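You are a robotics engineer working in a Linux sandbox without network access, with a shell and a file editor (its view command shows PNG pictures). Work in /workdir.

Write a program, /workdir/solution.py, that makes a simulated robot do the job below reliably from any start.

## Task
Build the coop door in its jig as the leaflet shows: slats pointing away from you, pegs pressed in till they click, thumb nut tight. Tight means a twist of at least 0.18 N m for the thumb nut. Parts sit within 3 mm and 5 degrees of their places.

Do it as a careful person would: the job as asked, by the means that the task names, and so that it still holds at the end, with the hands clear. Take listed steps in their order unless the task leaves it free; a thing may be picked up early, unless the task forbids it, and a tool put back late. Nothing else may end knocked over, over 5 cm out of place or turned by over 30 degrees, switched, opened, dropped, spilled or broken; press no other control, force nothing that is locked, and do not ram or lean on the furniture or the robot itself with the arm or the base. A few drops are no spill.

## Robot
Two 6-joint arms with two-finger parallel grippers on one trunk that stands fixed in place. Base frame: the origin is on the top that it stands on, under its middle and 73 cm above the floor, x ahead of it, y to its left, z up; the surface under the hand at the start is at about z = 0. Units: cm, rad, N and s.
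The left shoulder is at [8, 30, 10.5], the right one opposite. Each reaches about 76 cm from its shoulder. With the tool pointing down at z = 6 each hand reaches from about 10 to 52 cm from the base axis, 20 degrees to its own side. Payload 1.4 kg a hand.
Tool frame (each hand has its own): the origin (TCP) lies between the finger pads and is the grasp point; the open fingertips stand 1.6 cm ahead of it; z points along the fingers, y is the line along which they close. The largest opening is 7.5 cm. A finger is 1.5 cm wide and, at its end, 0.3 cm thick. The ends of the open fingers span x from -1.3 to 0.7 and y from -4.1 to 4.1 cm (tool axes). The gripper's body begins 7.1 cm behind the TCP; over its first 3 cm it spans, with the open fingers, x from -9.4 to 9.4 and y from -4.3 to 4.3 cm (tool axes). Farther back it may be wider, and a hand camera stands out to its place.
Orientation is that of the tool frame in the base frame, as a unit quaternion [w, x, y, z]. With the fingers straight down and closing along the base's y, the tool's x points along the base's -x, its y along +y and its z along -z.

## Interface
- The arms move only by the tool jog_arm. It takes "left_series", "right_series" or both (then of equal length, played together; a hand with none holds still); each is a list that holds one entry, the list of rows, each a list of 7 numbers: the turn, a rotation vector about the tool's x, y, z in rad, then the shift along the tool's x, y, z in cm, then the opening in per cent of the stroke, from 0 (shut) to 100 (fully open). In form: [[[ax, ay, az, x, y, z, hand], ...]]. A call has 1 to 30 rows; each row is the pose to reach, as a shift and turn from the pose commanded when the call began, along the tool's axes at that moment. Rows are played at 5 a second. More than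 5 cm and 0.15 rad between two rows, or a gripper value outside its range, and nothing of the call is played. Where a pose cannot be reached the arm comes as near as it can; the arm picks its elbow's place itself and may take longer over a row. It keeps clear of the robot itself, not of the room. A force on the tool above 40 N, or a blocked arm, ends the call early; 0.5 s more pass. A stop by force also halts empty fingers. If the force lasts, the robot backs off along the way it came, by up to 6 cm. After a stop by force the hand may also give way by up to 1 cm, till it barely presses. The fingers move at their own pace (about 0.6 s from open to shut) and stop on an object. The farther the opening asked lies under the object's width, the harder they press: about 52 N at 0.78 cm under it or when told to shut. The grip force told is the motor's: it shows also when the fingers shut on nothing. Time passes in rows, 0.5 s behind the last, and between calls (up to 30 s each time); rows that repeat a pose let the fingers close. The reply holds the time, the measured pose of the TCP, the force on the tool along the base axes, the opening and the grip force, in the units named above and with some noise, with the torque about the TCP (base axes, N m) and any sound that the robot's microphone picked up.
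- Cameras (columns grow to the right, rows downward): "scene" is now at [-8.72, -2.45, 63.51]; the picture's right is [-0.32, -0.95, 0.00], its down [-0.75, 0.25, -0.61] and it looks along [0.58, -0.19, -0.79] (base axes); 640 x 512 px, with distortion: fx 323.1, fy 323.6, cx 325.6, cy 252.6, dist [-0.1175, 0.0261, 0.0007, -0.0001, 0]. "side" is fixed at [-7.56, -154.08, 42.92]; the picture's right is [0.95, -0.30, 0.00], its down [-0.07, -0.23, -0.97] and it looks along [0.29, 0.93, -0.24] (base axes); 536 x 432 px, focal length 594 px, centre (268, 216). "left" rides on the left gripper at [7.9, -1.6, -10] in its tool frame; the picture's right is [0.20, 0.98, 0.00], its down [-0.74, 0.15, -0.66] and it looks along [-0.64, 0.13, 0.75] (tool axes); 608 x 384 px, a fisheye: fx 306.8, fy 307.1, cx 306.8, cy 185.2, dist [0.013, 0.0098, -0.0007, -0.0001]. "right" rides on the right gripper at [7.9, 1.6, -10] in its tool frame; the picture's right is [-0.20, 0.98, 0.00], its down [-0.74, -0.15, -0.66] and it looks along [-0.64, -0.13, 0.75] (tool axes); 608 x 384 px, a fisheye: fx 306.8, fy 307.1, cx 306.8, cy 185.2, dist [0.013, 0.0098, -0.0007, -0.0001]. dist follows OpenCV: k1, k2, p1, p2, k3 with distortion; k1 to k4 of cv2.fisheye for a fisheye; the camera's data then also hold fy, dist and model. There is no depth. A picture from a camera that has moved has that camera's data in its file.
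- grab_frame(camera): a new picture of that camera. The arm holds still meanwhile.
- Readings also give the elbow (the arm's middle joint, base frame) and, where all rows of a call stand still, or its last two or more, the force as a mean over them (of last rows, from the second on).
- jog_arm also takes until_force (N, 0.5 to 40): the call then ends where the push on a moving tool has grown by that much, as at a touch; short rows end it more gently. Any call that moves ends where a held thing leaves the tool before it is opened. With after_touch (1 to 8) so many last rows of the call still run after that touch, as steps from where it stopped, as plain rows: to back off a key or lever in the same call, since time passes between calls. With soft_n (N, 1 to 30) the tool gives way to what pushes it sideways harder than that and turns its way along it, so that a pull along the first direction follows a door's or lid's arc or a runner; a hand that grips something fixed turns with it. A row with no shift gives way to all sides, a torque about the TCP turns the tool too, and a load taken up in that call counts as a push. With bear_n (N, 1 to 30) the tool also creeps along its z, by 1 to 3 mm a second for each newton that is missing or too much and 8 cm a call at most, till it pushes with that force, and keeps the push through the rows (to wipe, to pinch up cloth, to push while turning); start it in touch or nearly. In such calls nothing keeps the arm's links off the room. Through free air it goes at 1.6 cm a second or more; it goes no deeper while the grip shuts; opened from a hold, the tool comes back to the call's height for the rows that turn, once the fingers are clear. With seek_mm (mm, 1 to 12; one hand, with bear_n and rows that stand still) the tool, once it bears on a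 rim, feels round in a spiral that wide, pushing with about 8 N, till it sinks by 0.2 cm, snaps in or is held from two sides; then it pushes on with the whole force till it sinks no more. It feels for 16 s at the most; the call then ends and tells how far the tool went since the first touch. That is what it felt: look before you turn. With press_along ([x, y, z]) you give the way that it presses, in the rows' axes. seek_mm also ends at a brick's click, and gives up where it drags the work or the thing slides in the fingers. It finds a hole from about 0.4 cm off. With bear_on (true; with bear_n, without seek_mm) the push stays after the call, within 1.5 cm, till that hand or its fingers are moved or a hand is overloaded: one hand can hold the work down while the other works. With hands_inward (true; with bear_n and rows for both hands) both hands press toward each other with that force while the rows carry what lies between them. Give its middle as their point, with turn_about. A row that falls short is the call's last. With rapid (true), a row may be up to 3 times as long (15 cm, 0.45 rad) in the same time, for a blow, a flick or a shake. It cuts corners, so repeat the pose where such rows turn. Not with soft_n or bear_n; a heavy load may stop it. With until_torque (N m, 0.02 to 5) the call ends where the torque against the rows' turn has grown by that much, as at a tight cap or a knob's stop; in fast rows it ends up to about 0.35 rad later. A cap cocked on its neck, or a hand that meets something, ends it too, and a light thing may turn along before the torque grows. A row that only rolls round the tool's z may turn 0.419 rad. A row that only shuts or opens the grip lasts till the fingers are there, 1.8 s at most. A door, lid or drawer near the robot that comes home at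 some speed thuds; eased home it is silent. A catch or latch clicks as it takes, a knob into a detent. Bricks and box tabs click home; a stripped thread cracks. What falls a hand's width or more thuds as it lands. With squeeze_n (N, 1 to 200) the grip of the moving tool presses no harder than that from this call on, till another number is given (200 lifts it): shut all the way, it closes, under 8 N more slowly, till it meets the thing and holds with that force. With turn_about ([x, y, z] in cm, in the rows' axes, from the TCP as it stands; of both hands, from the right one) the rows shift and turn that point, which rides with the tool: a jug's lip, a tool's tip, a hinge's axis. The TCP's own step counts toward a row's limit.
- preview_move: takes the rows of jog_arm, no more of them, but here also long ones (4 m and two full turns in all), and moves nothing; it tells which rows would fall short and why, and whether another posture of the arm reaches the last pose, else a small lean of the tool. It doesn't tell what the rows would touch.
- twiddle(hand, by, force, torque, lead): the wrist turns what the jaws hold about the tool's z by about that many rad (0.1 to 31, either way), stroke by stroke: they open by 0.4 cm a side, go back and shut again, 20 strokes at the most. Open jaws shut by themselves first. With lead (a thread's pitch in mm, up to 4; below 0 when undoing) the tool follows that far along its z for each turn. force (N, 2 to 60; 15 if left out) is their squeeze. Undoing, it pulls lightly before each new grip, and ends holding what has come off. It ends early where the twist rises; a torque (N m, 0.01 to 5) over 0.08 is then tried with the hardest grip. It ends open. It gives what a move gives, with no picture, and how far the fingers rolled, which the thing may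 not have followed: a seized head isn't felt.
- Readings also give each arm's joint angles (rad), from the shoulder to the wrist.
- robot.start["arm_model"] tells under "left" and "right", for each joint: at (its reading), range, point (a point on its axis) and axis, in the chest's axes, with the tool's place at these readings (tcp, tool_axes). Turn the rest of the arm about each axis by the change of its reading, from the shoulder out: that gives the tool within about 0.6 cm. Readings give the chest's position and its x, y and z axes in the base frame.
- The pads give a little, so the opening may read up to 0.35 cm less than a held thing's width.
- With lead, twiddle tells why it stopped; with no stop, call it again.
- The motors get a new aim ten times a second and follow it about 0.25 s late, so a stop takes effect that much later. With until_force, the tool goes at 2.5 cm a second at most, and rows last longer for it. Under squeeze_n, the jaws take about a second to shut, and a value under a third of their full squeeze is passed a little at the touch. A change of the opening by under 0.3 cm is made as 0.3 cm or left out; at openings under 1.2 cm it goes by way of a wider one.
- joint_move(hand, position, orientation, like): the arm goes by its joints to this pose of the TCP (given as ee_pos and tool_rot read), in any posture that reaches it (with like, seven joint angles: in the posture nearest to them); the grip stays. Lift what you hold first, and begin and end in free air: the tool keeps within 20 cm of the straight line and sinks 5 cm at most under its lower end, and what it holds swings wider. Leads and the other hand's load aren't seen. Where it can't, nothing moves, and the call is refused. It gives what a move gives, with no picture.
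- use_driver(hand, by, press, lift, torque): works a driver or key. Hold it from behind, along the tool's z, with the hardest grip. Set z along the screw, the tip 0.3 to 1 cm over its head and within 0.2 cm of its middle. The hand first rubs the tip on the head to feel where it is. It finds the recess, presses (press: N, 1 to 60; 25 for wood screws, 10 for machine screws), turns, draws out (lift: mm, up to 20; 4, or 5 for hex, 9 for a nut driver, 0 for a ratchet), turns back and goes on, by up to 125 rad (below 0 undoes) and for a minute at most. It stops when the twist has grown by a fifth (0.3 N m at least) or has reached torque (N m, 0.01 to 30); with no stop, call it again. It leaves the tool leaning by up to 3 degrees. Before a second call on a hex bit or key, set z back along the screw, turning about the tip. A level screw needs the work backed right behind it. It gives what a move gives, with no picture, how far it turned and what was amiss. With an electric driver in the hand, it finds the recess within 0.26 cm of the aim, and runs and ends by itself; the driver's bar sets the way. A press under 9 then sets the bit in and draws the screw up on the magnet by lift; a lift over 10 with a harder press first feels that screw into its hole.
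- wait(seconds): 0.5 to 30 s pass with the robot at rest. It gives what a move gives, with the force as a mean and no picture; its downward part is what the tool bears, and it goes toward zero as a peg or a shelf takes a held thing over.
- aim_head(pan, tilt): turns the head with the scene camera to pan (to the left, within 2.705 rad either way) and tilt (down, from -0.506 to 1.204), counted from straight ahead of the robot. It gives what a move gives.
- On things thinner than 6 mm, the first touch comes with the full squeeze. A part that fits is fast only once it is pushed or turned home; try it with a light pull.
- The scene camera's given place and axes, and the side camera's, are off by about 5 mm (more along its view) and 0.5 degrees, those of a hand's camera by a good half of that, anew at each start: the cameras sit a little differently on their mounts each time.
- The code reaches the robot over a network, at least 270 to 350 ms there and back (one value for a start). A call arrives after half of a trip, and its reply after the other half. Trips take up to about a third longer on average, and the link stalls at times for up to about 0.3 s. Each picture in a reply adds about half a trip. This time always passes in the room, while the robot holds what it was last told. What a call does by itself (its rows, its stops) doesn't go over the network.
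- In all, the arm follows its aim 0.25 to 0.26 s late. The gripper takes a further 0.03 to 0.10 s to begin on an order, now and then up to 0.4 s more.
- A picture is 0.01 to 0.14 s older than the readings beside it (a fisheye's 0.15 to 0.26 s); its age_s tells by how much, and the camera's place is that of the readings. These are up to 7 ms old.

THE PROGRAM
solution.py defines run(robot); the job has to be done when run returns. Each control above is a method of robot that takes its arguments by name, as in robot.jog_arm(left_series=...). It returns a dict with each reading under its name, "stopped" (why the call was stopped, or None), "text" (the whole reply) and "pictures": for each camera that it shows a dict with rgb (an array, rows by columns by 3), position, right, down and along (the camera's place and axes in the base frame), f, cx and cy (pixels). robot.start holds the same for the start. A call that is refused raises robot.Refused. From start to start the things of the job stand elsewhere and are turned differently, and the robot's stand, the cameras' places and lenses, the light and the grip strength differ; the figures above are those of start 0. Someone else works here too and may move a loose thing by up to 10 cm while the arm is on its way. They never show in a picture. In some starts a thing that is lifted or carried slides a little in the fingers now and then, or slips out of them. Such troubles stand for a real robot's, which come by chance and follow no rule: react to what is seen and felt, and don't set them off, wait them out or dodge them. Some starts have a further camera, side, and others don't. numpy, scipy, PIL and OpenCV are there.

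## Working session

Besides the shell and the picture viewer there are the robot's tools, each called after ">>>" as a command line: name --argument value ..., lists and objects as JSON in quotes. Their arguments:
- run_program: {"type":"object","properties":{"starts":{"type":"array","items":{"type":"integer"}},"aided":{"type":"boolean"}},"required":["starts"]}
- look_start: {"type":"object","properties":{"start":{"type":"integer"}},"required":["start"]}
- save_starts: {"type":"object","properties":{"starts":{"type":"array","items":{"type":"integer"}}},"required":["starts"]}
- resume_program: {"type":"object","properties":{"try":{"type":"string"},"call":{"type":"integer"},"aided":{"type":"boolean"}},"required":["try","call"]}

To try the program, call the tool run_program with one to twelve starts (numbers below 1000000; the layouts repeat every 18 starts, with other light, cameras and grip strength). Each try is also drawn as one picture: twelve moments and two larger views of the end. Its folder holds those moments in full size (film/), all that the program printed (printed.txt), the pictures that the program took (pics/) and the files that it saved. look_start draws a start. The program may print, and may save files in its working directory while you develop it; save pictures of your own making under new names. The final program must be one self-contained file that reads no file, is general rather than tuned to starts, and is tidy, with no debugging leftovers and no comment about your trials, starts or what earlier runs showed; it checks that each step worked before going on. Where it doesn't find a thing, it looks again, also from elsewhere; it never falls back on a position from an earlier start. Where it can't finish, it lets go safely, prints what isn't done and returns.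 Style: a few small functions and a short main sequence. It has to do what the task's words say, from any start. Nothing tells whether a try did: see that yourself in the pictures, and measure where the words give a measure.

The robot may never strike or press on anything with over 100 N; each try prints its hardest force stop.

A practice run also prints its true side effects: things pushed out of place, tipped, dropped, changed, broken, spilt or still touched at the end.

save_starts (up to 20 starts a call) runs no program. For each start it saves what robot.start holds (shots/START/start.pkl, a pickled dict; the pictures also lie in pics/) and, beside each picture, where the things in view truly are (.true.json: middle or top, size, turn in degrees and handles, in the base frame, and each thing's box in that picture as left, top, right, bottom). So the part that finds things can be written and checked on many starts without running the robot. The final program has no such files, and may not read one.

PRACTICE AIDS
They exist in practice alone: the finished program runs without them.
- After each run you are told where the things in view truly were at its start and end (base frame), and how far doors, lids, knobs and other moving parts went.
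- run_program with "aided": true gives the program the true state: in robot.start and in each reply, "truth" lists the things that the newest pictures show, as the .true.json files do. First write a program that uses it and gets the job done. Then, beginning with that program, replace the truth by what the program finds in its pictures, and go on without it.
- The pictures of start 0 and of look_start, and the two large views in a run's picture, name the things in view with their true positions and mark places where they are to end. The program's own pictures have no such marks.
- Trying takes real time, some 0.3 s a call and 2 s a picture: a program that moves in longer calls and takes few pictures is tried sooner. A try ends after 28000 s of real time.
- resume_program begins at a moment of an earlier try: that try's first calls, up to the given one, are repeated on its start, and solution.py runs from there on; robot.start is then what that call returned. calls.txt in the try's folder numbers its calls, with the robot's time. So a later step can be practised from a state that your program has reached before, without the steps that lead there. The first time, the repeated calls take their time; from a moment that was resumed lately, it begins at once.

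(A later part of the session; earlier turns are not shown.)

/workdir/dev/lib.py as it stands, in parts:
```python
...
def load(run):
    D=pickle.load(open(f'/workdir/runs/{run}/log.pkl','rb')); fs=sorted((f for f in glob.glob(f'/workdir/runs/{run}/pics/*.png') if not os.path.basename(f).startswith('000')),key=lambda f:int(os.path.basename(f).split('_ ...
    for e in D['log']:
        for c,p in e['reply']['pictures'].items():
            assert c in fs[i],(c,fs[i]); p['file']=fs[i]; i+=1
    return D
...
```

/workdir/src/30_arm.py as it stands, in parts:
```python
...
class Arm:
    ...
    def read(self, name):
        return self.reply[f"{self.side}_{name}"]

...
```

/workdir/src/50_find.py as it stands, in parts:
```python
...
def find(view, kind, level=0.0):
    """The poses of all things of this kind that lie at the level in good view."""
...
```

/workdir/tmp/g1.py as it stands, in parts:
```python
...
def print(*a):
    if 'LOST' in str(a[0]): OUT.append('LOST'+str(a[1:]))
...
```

```bash
cd /workdir && cat tmp/s2.py; ls runs | tail -30; python3 tmp/s2.py peg 022_start21 | cut -c1-260 | head -60
```

```text
import sys,re
# compact summary: s2.py PATTERN RUN...
pat=sys.argv[1]
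for run in sys.argv[2:]:
    line=''; on=False; out=[]
    for l in open(f'/workdir/runs/{run}/out.txt'):
        m=re.match(r'\[(\d+)\]\s+(.*)',l)
        if not m: continue
        c,t=m.groups()
        if t.startswith('STEP'):
            if line: out.append(line)
            on=bool(re.search(pat,t)); line=(run.split('start')[1]+' '+c+' '+t[5:]+':') if on else ''
        elif on:
            v=[float(x) for x in re.findall(r'-?\d+\.\d*',t)]
            if t.startswith('take'): line+=' T%s(%.0f,%.0f,z%.1f,w%.1f)'%(c,v[0],v[1],v[5],v[6])
            elif t.startswith('hold'): line+=' H(%.2f,p%.0f,%.2f,%.2f)'%(v[1],v[3],v[5],v[7])
            elif t.startswith('hole'): line+=' o(%.2f,%.2f)'%(v[0],v[1]) if v else ' oNone'
            elif t.startswith('glide'): line+=' g%.2f'%v[2]
            elif t.startswith('press'): line+=(' p%.1f:%.2f/%.0f'%(v[0],v[3],v[6]) if v[0]<0 and v[0]>-0.2 or 'snap' in t or v[0]>2 or v[3]<-0.6 or abs(v[1])+abs(v[2])>0.6 else '')+('*' if 'snap' in t else '')
            elif t.startswith('inspect'): line+=' I('+re.sub(r"[' ]","",t.split('[')[1][:-2])+' y%.1f %.2f %.2f %.2f)'%tuple(v[-4:])
            elif t.startswith('LOST'): line+=' LOST'+c+t.split()[-1][:-2]
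            elif t.startswith('TROUBLE'): line+=' TROUBLE'
            elif 'stopped' in t: line+=' STOP'+c+('slip' if 'left the' in t else '')
    if line: out.append(line)
    for l in out: print(l[:620])
013_start17
014_start17
015_start17
016_start17
017_start17
018_start1
018_start5
018_start7
018_start9
019_start1
019_start9
020_start9
021_start1
021_start16
021_start2
021_start5
021_start7
021_start9
022_start18
022_start20
022_start21
022_start22
022_start24
022_start25
022_start26
022_start28
022_start29
022_start32
022_start34
022_start35
21 246 peg 1: T253(56,-46,z0.1,w1.4) T264(47,-41,z-0.0,w1.4) H(0.89,p0,0.00,-0.03) oNone LOST268fit_peg T279(45,-41,z0.1,w1.4) H(0.94,p-0,0.01,-0.12) o(-0.04,-0.12) g0.84 g-0.09 g0.78 g-0.09 g0.74 g-0.04 g0.67 g-0.08 g0.56 g-0.13 g0.37 g0.80 p-0.1:0.17/-0 p0.9
21 320 peg 2: T326(8,-44,z0.0,w1.4) LOST336pick LOST341pick LOST346pick LOST351pick LOST356pick LOST361pick TROUBLE
```

```bash
cd /workdir && cat dev/lib.py; cat dev/e9.py; cat tmp/j2.py
```

```text
import sys,glob,pickle,json,time,os
from PIL import Image
for f in sorted(glob.glob('/workdir/src/[0-9]*.py')): exec(compile(open(f).read(),f,'exec'))
np.set_printoptions(suppress=True,linewidth=220,precision=2)
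def load(run):
    D=pickle.load(open(f'/workdir/runs/{run}/log.pkl','rb')); fs=sorted((f for f in glob.glob(f'/workdir/runs/{run}/pics/*.png') if not os.path.basename(f).startswith('000')),key=lambda f:int(os.path.basename(f).split('_')[0])); i=len(fs)-sum(len(e['reply']['pictures']) for e in D['log'])
    for e in D['log']:
        for c,p in e['reply']['pictures'].items():
            assert c in fs[i],(c,fs[i]); p['file']=fs[i]; i+=1
    return D
def pic(p):
    p=dict(p)
    if 'rgb' not in p: p['rgb']=np.array(Image.open(p['file']).convert('RGB'))
    return p
class Still:
    class Refused(Exception): pass
    def __init__(s,start): s.start=start
def pics(D,cam): return [e['reply']['pictures'][cam] for e in D['log'] if cam in e['reply']['pictures']]
def truth(D):
    best=[]
    for e in D['log']:
        t=e['reply'].get('truth')
        if t and len(t)>len(best): best=t
    return best
def save(a,f='/workdir/tmp/a.png'): Image.fromarray(np.clip(a,0,255).astype(np.uint8)).save(f)
def tile(ims,cols):
    h=max(i.shape[0] for i in ims); w=max(i.shape[1] for i in ims); W=np.zeros((h*(-(-len(ims)//cols)),w*cols,3),np.float32)
    for k,i in enumerate(ims): W[k//cols*h:k//cols*h+i.shape[0],k%cols*w:k%cols*w+i.shape[1]]=i
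    return W

_D={}
def cached(run):
    if run not in _D: _D[run]=load(run)
    return _D[run]
def getview(run,call,side='right'):
    """Calibrated, balanced view of a logged grab; returns arm, view, hand pose."""
    D=cached(run); S=D['extra']['states']; st=S[min(S)]
    arm=D.setdefault('arm'+side,None) or Arm(Still(D['start']),side); D['arm'+side]=arm
    s=st['arms'][side=='left']; arm.errors=s['errors']; arm.tone=s['tone']
    arm.reply=next(e['reply'] for e in D['log'][call-2::-1] if side+'_joint angles' in e['reply']); arm.q=np.array(arm.read('joint angles'))[JOINTS]
    class R:
        def grab_frame(s,camera): return dict(pictures={camera:pic(D['log'][call-1]['reply']['pictures'][camera])})
    arm.robot=R(); view=Bench.snap(None,arm); view.truth=D['log'][call-1]['reply'].get('truth') or []; view.frame=st['frame']; view.fixed=st['fixed']
    return arm,view,view.pose@inv(arm.eye())
def grabs(run,side='right'): return [i for i,e in enumerate(cached(run)['log'],1) if side in e['reply']['pictures']]
def draw(view,kind,M,im,col):
    p,_=outline(view,kind.pieces,M)
    for u,v in view.pixel(carry(M,np.r_[p,kind.holes])): cv2.circle(im,(int(u*16),int(v*16)),12,col,-1,shift=4)
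def crop(view,im,point,half=45,zoom=3):
    u,v=view.pixel(np.array([point]))[0]
    return cv2.resize(cv2.getRectSubPix(np.float32(im),(2*half,2*half),(float(u),float(v))),None,fx=zoom,fy=zoom,interpolation=cv2.INTER_CUBIC)


def run(robot):
    bench = Bench(robot); persist(bench, Bench.survey); keep(bench)
    print('frame', bench.frame[:2, 3], [t.kind.name[-4:] for t in bench.things])
    held = persist(bench, fetch, BRACE)
    seat0 = best_seat(bench, bench.frame @ flat(0, 0, BRACE_SEAT, np.array([-58.0, 122.0])), 3)
    way = -np.sign(held.pose[0, 0]); tip = flat(way * BRACE.length / 2, 0); rng = np.random.default_rng(int(abs(bench.frame[0, 3]) * 1000))
    V = [(1.2, 1.32, -1.5, 3.0, 0.12), (1.8, 1.32, -1.5, 3.5, 0.12), (1.5, 0.5, 0.5, 3.5, 0.12), (1.5, 0.0, 1.5, 3.5, 0.12)]
    res = []
    for n in range(12):
        push, height, pitch, swing, pace = V[n % 4]
        d = rng.uniform(-1, 1, 3) * [0.25, 0.25, 1.0] * (n > 3)
        seat = seat0 @ flat(d[0], d[1], 0, d[2])
        def slanted(ahead, height, pitch, yaw=0.0):
            return seat @ tip @ flat(way * ahead, way * max(ahead, 0) / 4, height, yaw) @ about(1, way * pitch) @ inv(tip)
        print('TRY', n, V[n % 4], d)
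        bring(bench, slanted(-0.8, 2.5, 7), False)
        seen = check_hold(bench, held, [1.0, 0.1, 0.15, 0, 0.05, 0.01])[1]
        held.arm.settle(held.tool_for(slanted(-0.8, 0.7, 6)))
        glide(held, [slanted(push, 0.7, 6)], 0.3)
        glide(held, [slanted(push, height, pitch)], 0.3, 0)
        glide(held, [slanted(push, height, pitch, yaw) for yaw in (swing, -swing, 0)], pace)
        z = glide(held, [slanted(0.3, -0.2, 0)])
        res.append('%d:%.2f' % (n % 4, z))
        glide(held, [slanted(0, 0.5, 1), slanted(0, 0.7, 6), slanted(-0.8, 2.5, 7)], rock=0)
    _print(*res); print('RES', *res)
import sys,re
for run in sys.argv[1:]:
    print('==',run); line=''
    for l in open(f'/workdir/runs/{run}/out.txt'):
        t=l.split(']',1)[1].strip(); v=[float(x) for x in re.findall(r'-?\d+\.\d*',t)]
        if t.startswith('TRY'):
            if line: print(line)
            line='%d d(%5.2f %5.2f %4.1f)'%(int(t.split()[1])%4,*v[-3:]); k=0
        elif line and t.startswith('hold'): line+=' H(%.2f p%4.1f x%5.2f z%5.2f)'%(v[1],v[3],v[5],v[7])
        elif line and t.startswith('glide'):
            k+=1
            if k<5:
                a=v[0]*0.53-v[1]*0.848; b=v[0]*0.848+v[1]*0.53
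                line+=' | %5.2f %5.2f %5.2f p%4.1f y%4.1f'%(a,b,v[2],v[4],v[5]) if k<4 else ' | %5.2f'%v[2]
    print(line)
```

```bash
cd /workdir && sed -n '/STEP peg 1/,/STEP peg 3/p' runs/022_start21/out.txt | cut -c1-200 | head -90
```

```text
[246] STEP peg 1
[253]    take peg [ 55.92 -45.76   0.  ] -162 off [ 0.17 -0.03  0.11] width 1.45
[264]    take peg [ 47.37 -41.23   0.  ] 70 off [ 0.01 -0.09 -0.02] width 1.45
[268]    hold peg shown 0.41 agreed 0.89 [ 0.    0.   -0.    0.   -0.   -0.03]
[268]    hole None
[268]    LOST ['    return step(bench, *args)', '  File "solution.py", line 1324, in fit_peg']
[279]    take peg [ 44.56 -40.6    0.  ] 19 off [ 0.12 -0.05  0.06] width 1.45
[283]    hold peg shown 0.42 agreed 0.94 [ 0.   -0.   -0.    0.01  0.   -0.12]
[283]    hole [-0.04 -0.12  0.  ]
[285]    glide [-0.04  0.51  0.84] [ 0.2   2.25 -0.42] F [3.2, -2.7, 4.9] [0.0, 0.08, 0.06] 1.45
[286]    glide [ 0.13  0.15 -0.09] [0.08 0.76 0.28] F [0.5, -1.2, -3.3] [0.06, -0.13, 0.02] 1.45
[288]    glide [-0.01  0.48  0.78] [ 0.26  2.42 -0.49] F [3.7, -4.3, 6.0] [-0.06, 0.13, 0.0] 1.45
[289]    glide [ 0.16  0.06 -0.09] [0.26 0.69 0.08] F [0.8, -0.5, -3.5] [0.06, -0.01, -0.02] 1.45
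[291]    glide [0.01 0.42 0.74] [ 0.23  2.14 -0.04] F [-1.1, -1.7, 4.0] [0.01, 0.02, 0.02] 1.45
[292]    glide [ 0.14  0.15 -0.04] [-0.16  0.68  0.2 ] F [0.5, -1.1, -3.0] [0.04, -0.07, 0.0] 1.45
[294]    glide [-0.02  0.32  0.67] [ 0.23  1.65 -0.65] F [-3.0, 0.9, 3.4] [-0.06, 0.09, -0.01] 1.45
[295]    glide [ 0.08  0.03 -0.08] [ 0.09  0.79 -0.51] F [0.5, 0.0, -3.2] [0.06, -0.08, -0.04] 1.45
[298]    glide [0.   0.37 0.56] [ 0.27  1.91 -0.27] F [5.1, -3.6, 4.1] [-0.11, 0.09, 0.03] 1.45
[299]    glide [ 0.05  0.04 -0.13] [0.37 0.6  0.13] F [0.7, -0.3, -2.7] [0.06, -0.08, -0.03] 1.45
[301]    glide [0.02 0.24 0.37] [ 0.18  1.18 -0.08] F [-3.9, 1.7, -0.3] [0.09, -0.06, -0.03] 1.42
[303]    glide [0.15 0.51 0.8 ] [0.29 2.29 0.04] F [6.0, -2.9, 4.8] [-0.13, 0.08, 0.0] 1.42
[309]    press -0.5 [-0.26  0.04  0.37] [3.7, -0.6, 1.5] 
[310]    press -0.1 [-0.12  0.02  0.17] [-3.9, 0.0, -0.5] 
[311]    press 0.2 [-0.2  -0.01  0.06] [-0.2, 0.7, 5.1] 
[312]    press 0.6 [-0.39  0.1  -0.16] [-2.5, -0.6, 7.0] 
[313]    press 0.9 [ 0.31  0.07 -0.8 ] [-1.8, -0.2, 0.2] 
[317]    take peg [ 46.39 -25.61   5.43] -100 off [-0.06  0.04 -0.16] width 0.0
[319] TROUBLE peg 1 a peg doesn't click home
[320] peg 1 []
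[320] STEP peg 2
[326]    take peg [  8.06 -43.65   0.  ] -120 off [ 0.01 -0.    0.03] width 1.45
[336]    LOST ['    held = pick(bench, thing, plan)', '  File "solution.py", line 1114, in pick']
[341]    LOST ['    held = pick(bench, thing, plan)', '  File "solution.py", line 1114, in pick']
[346]    LOST ['    held = pick(bench, thing, plan)', '  File "solution.py", line 1114, in pick']
[351]    LOST ['    held = pick(bench, thing, plan)', '  File "solution.py", line 1114, in pick']
[356]    LOST ['    held = pick(bench, thing, plan)', '  File "solution.py", line 1114, in pick']
[361]    LOST ['    held = pick(bench, thing, plan)', '  File "solution.py", line 1114, in pick']
[361] TROUBLE peg 2 it keeps going wrong
```

```bash
cd /workdir && cat tmp/j1.py; cat tmp/v4.py; sed -n '/STEP peg 2/,/STEP peg 3/p' runs/022_start21/out.txt | cut -c1-200 | head; python3 - <<'E'
import pickle
D=pickle.load(open('/workdir/runs/022_start21/log.pkl','rb'))
for i in range(320,345):
    e=D['log'][i]; r=e['reply']
    print(i+1,e['name'],r.get('stopped'),r.get('right_ee_pos'),r.get('right_gripper_width'),r['text'][:150].replace('\n',' ') if 'reach' in r['text'] else '')
E
```

```text
exec(open('/workdir/dev/lib.py').read())
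import re
ims=[]
for run in sys.argv[1:]:
    calls=[int(re.match(r'\[(\d+)',l).group(1)) for l in open(f'runs/{run}/out.txt') if 'hold peg' in l]
    for c in calls[:6]:
        arm,view,hand=getview(run,c); im=view.rgb[90:330,190:430].copy(); cv2.putText(im,run[-1]+' %d'%c,(5,20),0,0.6,(255,0,255),2); ims.append(im)
save(tile(ims,6))
exec(open('/workdir/dev/lib.py').read())
# list grabs between calls with camera position; tile them
run=sys.argv[1]; D=load(run); a,b=int(sys.argv[2]),int(sys.argv[3]); ims=[]
for i,e in enumerate(D['log'],1):
    if a<=i<=b:
        for c,p in e['reply']['pictures'].items():
            im=np.ascontiguousarray(pic(p)['rgb']); cv2.putText(im,str(i),(5,25),0,0.9,(255,0,255),2); ims.append(im); print(i,c,np.array(p['position']),np.array(p['along']))
save(tile(ims[:12],2 if len(ims)<5 else 3))
[320] STEP peg 2
[326]    take peg [  8.06 -43.65   0.  ] -120 off [ 0.01 -0.    0.03] width 1.45
[336]    LOST ['    held = pick(bench, thing, plan)', '  File "solution.py", line 1114, in pick']
[341]    LOST ['    held = pick(bench, thing, plan)', '  File "solution.py", line 1114, in pick']
[346]    LOST ['    held = pick(bench, thing, plan)', '  File "solution.py", line 1114, in pick']
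[351]    LOST ['    held = pick(bench, thing, plan)', '  File "solution.py", line 1114, in pick']
[356]    LOST ['    held = pick(bench, thing, plan)', '  File "solution.py", line 1114, in pick']
[361]    LOST ['    held = pick(bench, thing, plan)', '  File "solution.py", line 1114, in pick']
[361] TROUBLE peg 2 it keeps going wrong
321 jog_arm None [5.65, -48.76, 6.84] 7.51 
322 jog_arm None [5.55, -48.74, 6.86] 7.51 
323 grab_frame None None None 
324 jog_arm None [8.04, -44.64, 5.67] 2.93 
325 jog_arm None [7.95, -44.58, 2.17] 2.93 
326 jog_arm None [7.95, -44.6, 2.17] 1.45 
327 jog_arm None [7.96, -44.69, 5.57] 1.45 
328 jog_arm None [14.1, -51.02, 5.8] 1.45 
329 jog_arm None [13.89, -51.2, 2.28] 1.45 
330 jog_arm None [13.94, -51.18, 2.27] 2.84 
331 jog_arm None [14.0, -51.29, 5.58] 2.84 
332 jog_arm None [17.83, -54.16, 6.74] 7.51 
333 grab_frame None None None 
334 jog_arm None [13.62, -49.93, 5.88] 2.9 
335 jog_arm None [13.63, -49.83, 5.01] 2.9 t: 1144.4 left_ee_pos: [43.56, 30.06, 36.04] left_tool_rot: [0.582, -0.002, 0.813, 0.0] left_wrist_force: [0.3, 0.8, 0.6] left_ft_torque: [-0.02, -0.0
336 jog_arm None [13.9, -50.35, 6.01] 2.9 
337 jog_arm None [18.53, -53.92, 6.88] 7.48 
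338 grab_frame None None None 
339 jog_arm None [13.76, -49.82, 5.89] 2.9 
340 jog_arm None [13.76, -49.82, 5.12] 2.9 t: 1156.2 left_ee_pos: [43.56, 30.06, 36.04] left_tool_rot: [0.582, -0.002, 0.813, 0.0] left_wrist_force: [0.3, -0.3, 0.0] left_ft_torque: [-0.05, 0.0
341 jog_arm None [13.98, -50.34, 5.98] 2.9 
342 jog_arm None [18.51, -53.73, 6.71] 7.51 
343 grab_frame None None None 
344 jog_arm None [13.68, -49.75, 5.75] 2.84 
345 jog_arm None [13.68, -49.84, 5.05] 2.84 t: 1168.2 left_ee_pos: [43.56, 30.07, 36.04] left_tool_rot: [0.582, -0.002, 0.813, 0.0] left_wrist_force: [-0.7, -0.7, 0.3] left_ft_torque: [-0.04, -0
```

```bash
cd /workdir && python3 - <<'E'
import pickle
D=pickle.load(open('/workdir/runs/022_start21/log.pkl','rb'))
for i in (334,339):
    r=D['log'][i]['reply']; print(r['text'])
import glob,collections
for f in sorted(glob.glob('/workdir/runs/022*/log.pkl')):
    D=pickle.load(open(f,'rb'))
    for i,e in enumerate(D['log'],1):
        t=e['reply']['text']
        if 'reach' in t: print(f.split('/')[-2],i,e['reply'].get('right_ee_pos'),e['reply'].get('right_joint angles'),t[t.find('reach')-80:t.find('reach')+80].replace('\n',' '))
E
python3 tmp/v4.py 022_start21 266 284
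```

```text
t: 1144.4
left_ee_pos: [43.56, 30.06, 36.04]
left_tool_rot: [0.582, -0.002, 0.813, 0.0]
left_wrist_force: [0.3, 0.8, 0.6]
left_ft_torque: [-0.02, -0.02, 0.01]
left_gripper_width: 6.09
left_grasp_force: 0.0
left_joint angles: [-0.002, -0.3, 0.0, 1.604, 0.595, 1.571, 0.003]
left_elbow: [0.22, 30.01, 35.71]
right_ee_pos: [13.63, -49.83, 5.01]
right_tool_rot: [0.326, 0.342, 0.87, -0.145]
right_wrist_force: [-0.3, 0.0, 2.8]
right_ft_torque: [0.12, 0.06, -0.05]
right_gripper_width: 2.9
right_grasp_force: 0.0
right_joint angles: [-1.408, -0.691, 0.0, 2.681, 0.522, 1.176, -0.531]
right_elbow: [3.59, -15.4, 30.8]
right hand out of reach, approached as far as the arm can: row 2 (row 2: the arm would meet the robot's body; short by 0.9 cm and 0.0 rad)
right joints allow a turn about the tool's z of: [2.793, -1.571]
chest position: [0.01, 0.01, 10.49]
chest axes: [[1.0, 0.0, 0.0], [0.0, 1.0, 0.0], [0.0, 0.0, 1.0]]
head pan, tilt: [-0.251, 0.92]
t: 1156.2
left_ee_pos: [43.56, 30.06, 36.04]
left_tool_rot: [0.582, -0.002, 0.813, 0.0]
left_wrist_force: [0.3, -0.3, 0.0]
left_ft_torque: [-0.05, 0.03, -0.01]
left_gripper_width: 6.09
left_grasp_force: 0.0
left_joint angles: [-0.002, -0.3, 0.0, 1.604, 0.595, 1.571, 0.003]
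left_elbow: [0.22, 30.01, 35.71]
right_ee_pos: [13.76, -49.82, 5.12]
right_tool_rot: [0.325, 0.341, 0.87, -0.148]
right_wrist_force: [0.4, 0.5, 2.3]
right_ft_torque: [0.1, 0.06, -0.11]
right_gripper_width: 2.9
right_grasp_force: 0.1
right_joint angles: [-1.396, -0.7, 0.0, 2.684, 0.518, 1.187, -0.52]
right_elbow: [3.4, -15.2, 30.7]
right hand out of reach, approached as far as the arm can: row 2 (row 2: the arm would meet the robot's body; short by 0.9 cm and 0.0 rad)
right joints allow a turn about the tool's z of: [2.793, -1.571]
chest position: [0.01, 0.01, 10.49]
chest axes: [[1.0, 0.0, 0.0], [0.0, 1.0, 0.0], [0.0, 0.0, 1.0]]
head pan, tilt: [-0.251, 0.92]
022_start20 452 [19.03, -45.41, 5.03] [-1.196, -0.658, 0.0, 2.656, 0.637, 0.991, -0.798] .656, 0.637, 0.991, -0.798] right_elbow: [0.78, -16.8, 31.41] right hand out of reach, approached as far as the arm can: row 2 (row 2: the arm would meet the ro
022_start20 457 [19.07, -45.55, 5.1] [-1.194, -0.648, 0.0, 2.649, 0.639, 0.993, -0.803] 649, 0.639, 0.993, -0.803] right_elbow: [0.89, -17.02, 31.49] right hand out of reach, approached as far as the arm can: row 2 (row 2: the arm would meet the ro
022_start20 462 [19.08, -45.55, 4.97] [-1.199, -0.639, 0.0, 2.651, 0.634, 0.984, -0.817] .651, 0.634, 0.984, -0.817] right_elbow: [1.01, -17.22, 31.7] right hand out of reach, approached as far as the arm can: row 2 (row 2: the arm would meet the ro
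022_start20 467 [18.94, -45.58, 5.04] [-1.208, -0.644, 0.0, 2.651, 0.641, 0.979, -0.824]  2.651, 0.641, 0.979, -0.824] right_elbow: [1.1, -17.1, 31.6] right hand out of reach, approached as far as the arm can: row 2 (row 2: the arm would meet the ro
022_start20 472 [19.07, -45.48, 5.03] [-1.196, -0.653, 0.0, 2.656, 0.635, 0.988, -0.808] .656, 0.635, 0.988, -0.808] right_elbow: [0.91, -16.9, 31.49] right hand out of reach, approached as far as the arm can: row 2 (row 2: the arm would meet the ro
022_start21 335 [13.63, -49.83, 5.01] [-1.408, -0.691, 0.0, 2.681, 0.522, 1.176, -0.531] 2.681, 0.522, 1.176, -0.531] right_elbow: [3.59, -15.4, 30.8] right hand out of reach, approached as far as the arm can: row 2 (row 2: the arm would meet the ro
022_start21 340 [13.76, -49.82, 5.12] [-1.396, -0.7, 0.0, 2.684, 0.518, 1.187, -0.52] , 2.684, 0.518, 1.187, -0.52] right_elbow: [3.4, -15.2, 30.7] right hand out of reach, approached as far as the arm can: row 2 (row 2: the arm would meet the ro
022_start21 345 [13.68, -49.84, 5.05] [-1.407, -0.695, 0.0, 2.683, 0.52, 1.175, -0.532] 2.683, 0.52, 1.175, -0.532] right_elbow: [3.59, -15.29, 30.8] right hand out of reach, approached as far as the arm can: row 2 (row 2: the arm would meet the ro
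022_start21 350 [13.81, -50.0, 5.04] [-1.4, -0.681, 0.0, 2.679, 0.513, 1.178, -0.531] 679, 0.513, 1.178, -0.531] right_elbow: [3.51, -15.62, 30.99] right hand out of reach, approached as far as the arm can: row 2 (row 2: the arm would meet the ro
022_start21 355 [13.63, -49.86, 5.11] [-1.408, -0.698, 0.0, 2.683, 0.524, 1.176, -0.534] 2.683, 0.524, 1.176, -0.534] right_elbow: [3.6, -15.2, 30.69] right hand out of reach, approached as far as the arm can: row 2 (row 2: the arm would meet the ro
022_start21 360 [13.76, -49.79, 5.09] [-1.396, -0.7, 0.0, 2.684, 0.52, 1.185, -0.525]  2.684, 0.52, 1.185, -0.525] right_elbow: [3.41, -15.2, 30.7] right hand out of reach, approached as far as the arm can: row 2 (row 2: the arm would meet the ro
022_start22 607 [6.47, -45.31, 6.08] [-1.751, -0.394, 0.0, 2.389, 1.115, 1.599, 0.986]  2.389, 1.115, 1.599, 0.986] right_elbow: [7.51, -22.0, 34.9] right hand out of reach, approached as far as the arm can: row 1 (row 1: the arm would meet the ro
022_start29 373 [23.5, -42.3, 4.42] [-0.88, -0.625, 0.0, 2.674, 0.541, 1.047, -0.78] .674, 0.541, 1.047, -0.78] right_elbow: [-2.6, -19.61, 31.92] right hand out of reach, approached as far as the arm can: row 3 (row 3: the arm would meet the ro
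022_start29 379 [23.53, -42.14, 4.43] [-0.857, -0.632, 0.0, 2.674, 0.541, 1.073, -0.752] 674, 0.541, 1.073, -0.752] right_elbow: [-2.88, -19.68, 31.8] right hand out of reach, approached as far as the arm can: row 2 (row 2: the arm would meet the ro
022_start29 384 [23.75, -42.17, 4.35] [-0.855, -0.63, 0.0, 2.683, 0.52, 1.066, -0.752] .683, 0.52, 1.066, -0.752] right_elbow: [-2.89, -19.81, 31.8] right hand out of reach, approached as far as the arm can: row 3 (row 3: the arm would meet the ro
022_start29 389 [23.61, -42.25, 4.27] [-0.864, -0.621, 0.0, 2.679, 0.527, 1.063, -0.761] 79, 0.527, 1.063, -0.761] right_elbow: [-2.69, -19.82, 31.98] right hand out of reach, approached as far as the arm can: row 3 (row 3: the arm would meet the ro
022_start29 394 [23.78, -42.19, 4.29] [-0.853, -0.623, 0.0, 2.679, 0.522, 1.066, -0.759] .679, 0.522, 1.066, -0.759] right_elbow: [-2.8, -19.9, 31.91] right hand out of reach, approached as far as the arm can: row 3 (row 3: the arm would meet the ro
022_start29 399 [23.61, -42.13, 4.34] [-0.855, -0.632, 0.0, 2.679, 0.531, 1.075, -0.745] 79, 0.531, 1.075, -0.745] right_elbow: [-2.91, -19.68, 31.79] right hand out of reach, approached as far as the arm can: row 2 (row 2: the arm would meet the ro
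022_start29 405 [23.54, -42.17, 4.39] [-0.862, -0.628, 0.0, 2.676, 0.538, 1.068, -0.752] .676, 0.538, 1.068, -0.752] right_elbow: [-2.79, -19.7, 31.9] right hand out of reach, approached as far as the arm can: row 2 (row 2: the arm would meet the ro
022_start29 410 [23.79, -42.13, 4.32] [-0.85, -0.623, 0.0, 2.677, 0.525, 1.07, -0.752] .677, 0.525, 1.07, -0.752] right_elbow: [-2.79, -19.9, 31.92] right hand out of reach, approached as far as the arm can: row 3 (row 3: the arm would meet the ro
022_start29 415 [23.62, -42.12, 4.43] [-0.859, -0.634, 0.0, 2.677, 0.536, 1.065, -0.754] 677, 0.536, 1.065, -0.754] right_elbow: [-2.91, -19.71, 31.8] right hand out of reach, approached as far as the arm can: row 2 (row 2: the arm would meet the ro
022_start29 420 [23.59, -42.15, 4.33] [-0.859, -0.625, 0.0, 2.676, 0.536, 1.068, -0.754] 676, 0.536, 1.068, -0.754] right_elbow: [-2.8, -19.82, 31.89] right hand out of reach, approached as far as the arm can: row 2 (row 2: the arm would meet the ro
022_start29 425 [23.67, -42.12, 4.36] [-0.852, -0.63, 0.0, 2.677, 0.529, 1.075, -0.742] 77, 0.529, 1.075, -0.742] right_elbow: [-2.91, -19.79, 31.82] right hand out of reach, approached as far as the arm can: row 2 (row 2: the arm would meet the ro
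022_start29 430 [23.49, -42.14, 4.4] [-0.866, -0.632, 0.0, 2.677, 0.541, 1.061, -0.764] 677, 0.541, 1.061, -0.764] right_elbow: [-2.82, -19.61, 31.8] right hand out of reach, approached as far as the arm can: row 2 (row 2: the arm would meet the ro
022_start35 400 [13.96, -4.36, 14.38] [1.552, -0.143, 0.0, 1.932, 1.257, 2.276, 1.602] 1.932, 1.257, 2.276, 1.602] right_elbow: [6.02, -31.81, 36.6] right hand out of reach, approached as far as the arm can: row 6 (row 6: the arm would meet the ro
268 right [ 47.3  -31.05  22.35] [-0.14 -0.05 -0.99]
275 right [ 42.46 -37.79  16.33] [ 0.41 -0.54 -0.74]
283 right [ 47.29 -31.3   22.28] [-0.14 -0.05 -0.99]
```

View /workdir/tmp/a.png

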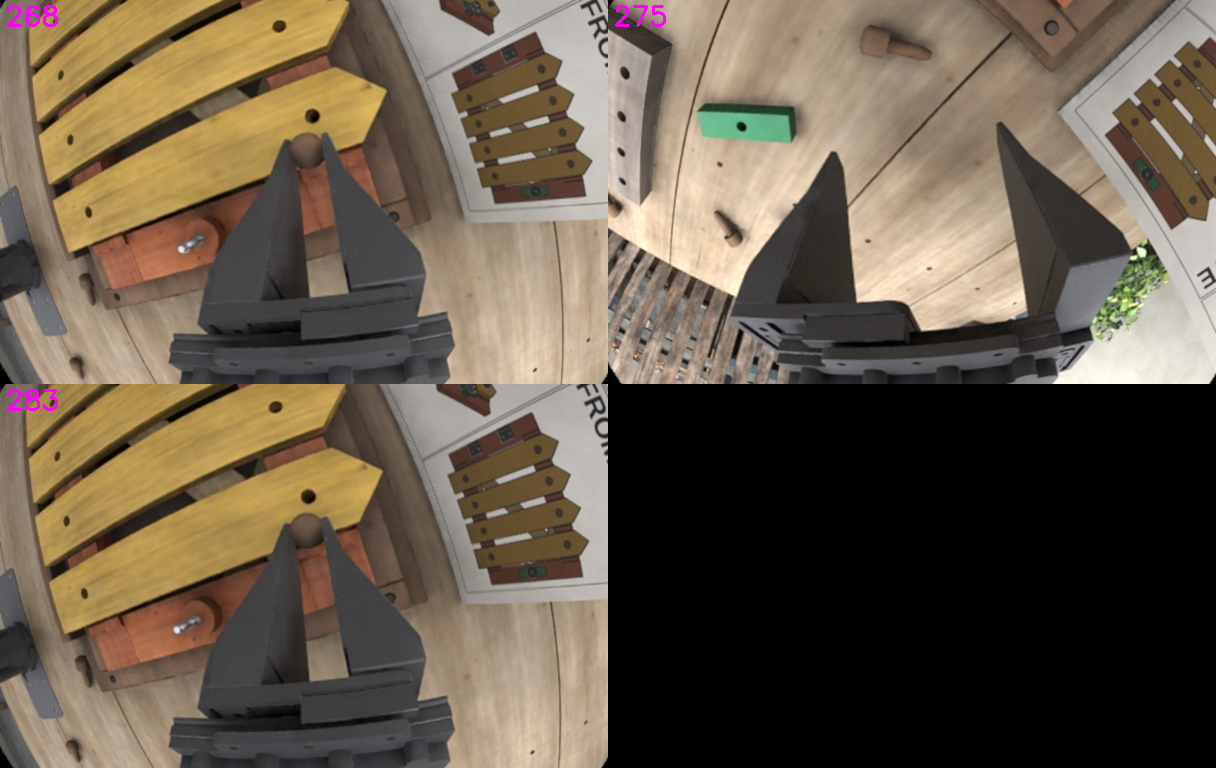

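```bash
cd /workdir && python3 - <<'E'
import re,glob,collections
H=collections.Counter()
for f in sorted(glob.glob('runs/022*/out.txt')):
    txt=open(f).read()
    for blk in re.split(r'\[\d+\] STEP ',txt)[1:]:
        if not blk.startswith('peg'): continue
        name=blk.split('\n')[0]
        for att in blk.split('hold peg')[1:]:
            L=att.split('\n'); g=[]
            for l in L:
                if 'press' in l or 'LOST' in l or 'take' in l: break
                if 'glide' in l: g.append([float(x) for x in re.findall(r'-?\d+\.\d*',l)][:3])
            taps=len(g)//2; H[taps]+=1
            hole=[l for l in L if ' hole ' in l][0].split('hole')[1]
            if taps!=1 or g[0][2]>0.3: print(f.split('/')[1][4:],name,L[0][:60],hole,' '.join('%.2f'%x[2] for x in g[::2]),'|',g[-1][2] if g else '', 'snap' in att)
print(H)
E
```

```text
start21 peg 1  shown 0.41 agreed 0.89 [ 0.    0.   -0.    0.   -0.   -0.03  None  |  False
start21 peg 1  shown 0.42 agreed 0.94 [ 0.   -0.   -0.    0.01  0.   -0.12  [-0.04 -0.12  0.  ] 0.84 0.78 0.74 0.67 0.56 0.37 | 0.8 False
start24 peg 4  shown 0.41 agreed 0.83 [-0.   -0.    0.    0.   -0.   -0.03  None  |  False
start24 peg 4  shown 0.41 agreed 0.83 [-0.   -0.    0.    0.   -0.   -0.06  [ 0.04  0.04 -0.  ] 0.58 0.58 0.32 | 0.2 True
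start25 peg 3  shown 0.39 agreed 0.94 [ 0.   -0.   -0.    0.01  0.   -0.12  [ 0.07 -0.09 -0.  ] 0.71 0.69 0.70 0.12 | 0.17 True
start26 peg 3  shown 0.43 agreed 0.72 [ 0.   -0.   -0.   -0.   -0.01  0.04  [-0.06  0.05 -0.  ] 0.67 0.22 | 0.07 True
start26 peg 6  shown 0.49 agreed 0.81 [-0.   -0.    0.   -0.   -0.01 -0.05  [-0.01 -0.06 -0.  ] 0.69 0.70 0.03 | 0.19 True
start26 peg 8  shown 0.45 agreed 0.89 [-0.    0.    0.    0.   -0.01 -0.06  [-0.08 -0.02 -0.  ] 0.77 0.76 0.33 | 0.19 True
start29 peg 5  shown 0.40 agreed 0.59 [-0.    0.   -0.    0.    0.   -0.08  None  |  False
start32 peg 5  shown 0.37 agreed 0.69 [-0.   -0.   -0.    0.    0.   -0.05  [-0.1   0.02 -0.  ] 0.72 -0.08 | 0.11 True
start34 peg 1  shown 0.41 agreed 0.94 [-0.   -0.   -0.    0.   -0.    0.03  [ 0.07  0.06 -0.  ] 0.58 0.58 0.55 0.55 0.54 0.57 -0.06 | 0.49 True
start34 peg 2  shown 0.41 agreed 0.89 [-0.    0.   -0.    0.    0.01 -0.09  [0.03 0.01 0.  ] 0.78 0.74 0.74 0.72 0.60 0.49 0.40 | 0.88 False
start35 peg 4  shown 0.40 agreed 0.82 [ 0.    0.   -0.    0.   -0.01 -0.    [ 0.22  0.01 -0.  ] 0.77 0.74 -0.02 | 0.26 True
start35 peg 5  shown 0.40 agreed 0.53 [-0.   -0.    0.    0.   -0.    0.07  None  |  False
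start35 peg 7  shown 0.40 agreed 0.71 [-0.   -0.   -0.    0.   -0.   -0.01  [ 0.12 -0.07  0.  ] 0.81 0.78 0.08 | 0.65 True
Counter({1: 47, 3: 5, 0: 4, 2: 2, 7: 2, 6: 1, 4: 1})
```

```bash
cd /workdir && sed -n '/STEP peg 4/,/STEP peg 5/p' runs/022_start32/out.txt | cut -c1-200 | head -50;  sed -n '/STEP peg 2/,/STEP peg 3/p' runs/022_start34/out.txt | cut -c1-200 | head -60
```

```text
[316] STEP peg 4
[322]    take peg [ 44.41 -49.03   0.  ] 99 off [ 0.06  0.15 -0.03] width 1.46
[334]    take peg [ 38.3  -48.61   0.  ] 35 off [-0.01  0.03  0.08] width 1.44
[338]    hold peg shown 0.40 agreed 0.71 [-0.    0.    0.    0.    0.   -0.05]
[338]    hole [-0.03  0.02  0.  ]
[340]    glide [ 0.01 -0.01  0.18] [ 0.07 -0.   -0.12] F [-4.7, -5.8, -1.0] [-0.02, -0.01, 0.01] 1.44
[342]    glide [ 0.11 -0.29  0.57] [0.1  1.57 0.04] F [-4.6, -2.2, 0.8] [-0.05, -0.05, -0.01] 1.43
[349]    press -0.5 [-0.16 -0.08  0.55] [1.5, 0.5, 2.2] 
[350]    press -0.1 [-0.12  0.01  0.15] [2.0, 1.4, 1.8] 
[351]    press 0.2 [-0.13  0.01 -0.01] [-3.6, -1.8, 1.6] 
[352]    press 0.6 [-0.08 -0.06 -0.32] [-4.4, -2.0, 2.3] 
[353]    press 0.9 [-0.1  -0.07 -0.75] [-2.2, -1.2, 2.0] 
[359]    take peg [ 47.62 -11.46   5.2 ] 130 off [-0.02  0.08 -0.  ] width 0.0
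[361] TROUBLE peg 4 a peg doesn't click home
[362] peg 4 [('n peg', [46.5, -15.9, 4.0], -92.0, 0), ('n peg', [47.8, -10.1, 5.5], 100.0, 25), ('n peg', [46.5, -22.1, 4.0], -88.0, 0), ('n peg', [46.5, -28.3, 4.0], -104.0, 0)]
[362] STEP peg 5
[393] STEP peg 2
[399]    take peg [ 56.82 -57.25   0.  ] -38 off [-0.04 -0.15  0.1 ] width 1.43
[403]    hold peg shown 0.41 agreed 0.89 [-0.    0.   -0.    0.    0.01 -0.09]
[403]    hole [0.03 0.01 0.  ]
[406]    glide [-0.07  0.4   0.78] [-0.36  2.07 -0.27] F [-6.2, 1.3, 3.2] [0.02, -0.04, -0.05] 1.44
[407]    glide [ 0.07  0.12 -0.1 ] [-0.    0.62 -0.21] F [-0.1, -0.6, -3.4] [0.05, -0.08, -0.02] 1.44
[410]    glide [0.   0.45 0.74] [-0.38  2.22 -0.3 ] F [1.0, -1.3, 5.1] [0.02, 0.1, -0.02] 1.44
[411]    glide [ 0.12  0.06 -0.13] [-0.05  0.68 -0.29] F [-1.1, -0.4, -2.4] [0.05, -0.03, 0.0] 1.44
[413]    glide [-0.    0.39  0.74] [-0.22  2.06 -0.34] F [-6.8, 2.0, 2.8] [0.06, 0.0, -0.02] 1.44
[414]    glide [ 0.11  0.06 -0.1 ] [-0.03  0.53 -0.26] F [2.3, -1.1, -2.4] [0.05, -0.08, 0.02] 1.44
[416]    glide [-0.08  0.36  0.72] [-0.31  1.8  -0.32] F [-2.5, 0.2, 6.2] [-0.07, 0.13, -0.05] 1.43
[417]    glide [ 0.09  0.1  -0.05] [-0.2   0.45 -0.05] F [-0.1, -0.5, -2.6] [0.07, -0.06, 0.0] 1.43
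[419]    glide [-0.01  0.38  0.6 ] [-0.31  1.8  -0.33] F [-4.6, 0.7, 2.6] [0.0, 0.06, -0.05] 1.43
[420]    glide [0.15 0.09 0.05] [ 0.01  0.68 -0.04] F [5.5, -1.6, -0.1] [0.04, -0.03, -0.01] 1.43
[422]    glide [0.01 0.26 0.49] [-0.32  1.13 -0.15] F [-5.8, 1.4, 0.4] [0.04, -0.05, 0.0] 1.43
[423]    glide [ 0.11  0.1  -0.07] [-0.09  0.36 -0.19] F [0.5, 0.2, -4.1] [0.06, -0.07, 0.0] 1.43
[426]    glide [0.16 0.14 0.4 ] [-0.29  0.84  0.08] F [-6.1, 1.0, -0.2] [0.04, -0.05, -0.06] 1.43
[428]    glide [0.32 0.53 0.88] [-0.66  2.5   0.83] F [-1.9, -0.2, 3.9] [0.03, -0.07, 0.0] 1.43
[434]    press -0.5 [-0.04  0.07  0.59] [4.0, 0.0, 0.9] 
[435]    press -0.1 [0.04 0.   0.36] [2.8, 0.4, 1.5] 
[436]    press 0.2 [-0.11  0.06  0.07] [2.0, 0.6, 3.8] 
[437]    press 0.6 [-0.37  0.05 -0.14] [2.0, -0.5, 6.5] 
[438]    press 0.9 [-0.48  0.09 -0.3 ] [-2.4, 0.2, 7.7] 
[439]    press 1.3 [ 0.49  0.   -0.91] [-4.2, 0.0, 0.4] 
[443]    take peg [ 47.76 -20.43   5.51] -105 off [0.06 0.04 0.02] width 0.0
[445] TROUBLE peg 2 a peg doesn't click home
```

```bash
cd /workdir && grep -h "^\[[0-9]*\] slat 4" runs/022*/out.txt | cut -c1-230; grep -h "frame \[" runs/022*/out.txt | cut -c1-60; python3 - <<'E'
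import re,glob,collections
import numpy as np
R=[]
for f in sorted(glob.glob('runs/022*/out.txt')):
    txt=open(f).read(); row=[]
    for blk in re.split(r'\[\d+\] STEP ',txt)[1:]:
        if not blk.startswith('peg'): continue
        name=blk.split('\n')[0]
        for att in blk.split('hold peg')[1:]:
            L=att.split('\n'); g=[]
            for l in L:
                if 'press' in l or 'LOST' in l or 'take' in l: break
                if 'glide' in l: g.append([float(x) for x in re.findall(r'-?\d+\.\d*',l)][:3])
            if g: row.append('%s:%.2f/%.2f'%(name[4],g[-2][2],g[-1][2]))
    print(f.split('/')[1][4:],*row)
E
```

```text
[210] slat 4 [(' slat', [37.2, -28.3, 4.0], -90.0, 0), (' slat', [37.3, -22.1, 4.0], -90.0, 0), (' slat', [37.2, -9.6, 4.0], -90.0, 0), (' slat', [37.2, -15.8, 4.0], -90.0, 0)]
[246] slat 4 [(' slat', [37.0, -28.4, 4.0], -90.0, 0), (' slat', [37.1, -22.1, 4.0], -90.0, 0), (' slat', [37.2, -16.0, 4.0], -90.0, 0), (' slat', [37.0, -9.7, 4.0], -90.0, 0)]
[359] slat 4 [(' slat', [37.1, -28.3, 4.0], -90.0, 0), (' slat', [37.2, -22.1, 4.0], -90.0, 0), (' slat', [37.2, -15.9, 4.0], -90.0, 0), (' slat', [37.2, -9.7, 4.0], -90.0, 0)]
[321] slat 4 [(' slat', [37.2, -9.7, 4.0], -90.0, 0), (' slat', [37.1, -28.3, 4.0], -90.0, 0), (' slat', [37.0, -22.2, 4.0], -90.0, 0), (' slat', [37.1, -16.0, 4.0], -90.0, 0)]
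[277] slat 4 [(' slat', [37.1, -28.3, 4.0], -90.0, 0), (' slat', [37.2, -22.1, 4.0], -90.0, 0), (' slat', [37.2, -16.0, 4.0], -90.0, 0), (' slat', [37.1, -9.7, 4.0], -90.0, 0)]
[276] slat 4 [(' slat', [37.1, -28.4, 4.0], -90.0, 0), (' slat', [37.3, -22.1, 4.0], -90.0, 0), (' slat', [37.0, -15.9, 4.0], -90.0, 0), (' slat', [37.0, -9.7, 4.0], -90.0, 0)]
[218] slat 4 [(' slat', [37.0, -28.3, 4.0], -90.0, 0), (' slat', [37.3, -22.1, 4.0], -90.0, 0), (' slat', [37.2, -15.9, 4.0], -90.0, 0), (' slat', [37.1, -9.7, 4.0], -90.0, 0)]
[227] slat 4 [(' slat', [37.0, -28.4, 4.0], -90.0, 0), (' slat', [37.0, -22.1, 4.0], -90.0, 0), (' slat', [37.1, -15.9, 4.0], -90.0, 0), (' slat', [37.2, -9.7, 4.0], -90.0, 0)]
[341] slat 4 [(' slat', [37.2, -28.4, 4.0], -90.0, 0), (' slat', [37.1, -22.1, 4.0], -90.0, 0), (' slat', [37.1, -15.9, 4.0], -90.0, 0), (' slat', [37.1, -9.7, 4.0], -90.0, 0)]
[264] slat 4 [(' slat', [37.1, -28.3, 4.0], -90.0, 0), (' slat', [37.2, -22.1, 4.0], -90.0, 0), (' slat', [37.3, -15.9, 4.0], -90.0, 0), (' slat', [37.2, -9.7, 4.0], -90.0, 0)]
[78] frame [ 36.52 -17.2 ] ['slat', 'slat', 'slat', 'slat', 
[78] frame [ 38.12 -18.88] ['race', 'slat', 'slat', 'slat', 
[78] frame [ 36.88 -17.62] ['slat', 'slat', 'slat', 'slat', 
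[78] frame [ 38.38 -18.62] ['slat', 'slat', 'slat', 'slat', 
[78] frame [ 36.38 -18.75] ['race', 'slat', 'slat', 'slat', 
[78] frame [ 37.47 -17.99] ['race', 'slat', 'slat', 'slat', 
[78] frame [ 36.88 -18.12] ['race', 'slat', 'slat', 'slat', 
[78] frame [ 37.   -17.75] ['slat', 'slat', 'slat', 'slat', 
[78] frame [ 36.12 -18.25] ['race', 'slat', 'slat', 'slat', 
[78] frame [ 37.62 -20.  ] ['race', 'slat', 'slat', 'slat', 
[78] frame [ 37.38 -18.62] ['race', 'slat', 'slat', 'slat', 
[78] frame [ 37.12 -18.12] ['race', 'slat', 'slat', 'slat', 
start18
start20 1:-0.02/0.16 2:0.14/0.26 3:0.08/0.33 4:0.22/0.32 5:0.03/0.02 6:0.03/0.09
start21 1:0.37/0.80
start22 1:-0.00/0.22 2:0.15/0.55 3:0.05/0.55 4:-0.02/0.10 5:0.04/0.55 6:0.11/0.48 7:-0.02/0.49 8:0.02/0.54
start24 1:0.00/0.50 2:0.08/0.10 3:-0.02/0.50 4:0.32/0.20 5:0.04/0.50 6:0.02/0.34 7:0.05/0.47
start25 1:-0.11/0.08 2:0.14/0.50 3:0.12/0.17 4:0.11/0.15 5:0.01/0.45 6:0.05/0.08 7:0.11/0.53
start26 1:0.02/0.12 2:0.09/0.63 3:0.22/0.07 4:0.16/0.52 5:0.01/0.06 6:0.03/0.19 7:0.17/0.23 8:0.33/0.19
start28
start29 1:0.07/0.55 2:0.07/0.09 3:-0.02/0.48 4:0.07/0.22
start32 1:0.04/0.03 2:0.04/0.21 3:0.08/0.15 4:0.18/0.57 5:-0.08/0.11 6:0.05/0.14 7:0.08/0.17
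start34 1:-0.06/0.49 2:0.40/0.88
start35 1:-0.00/0.13 2:0.13/0.27 3:-0.01/0.11 4:-0.02/0.26 5:0.05/0.07 6:-0.06/0.15 7:0.08/0.65 8:0.13/0.16
```

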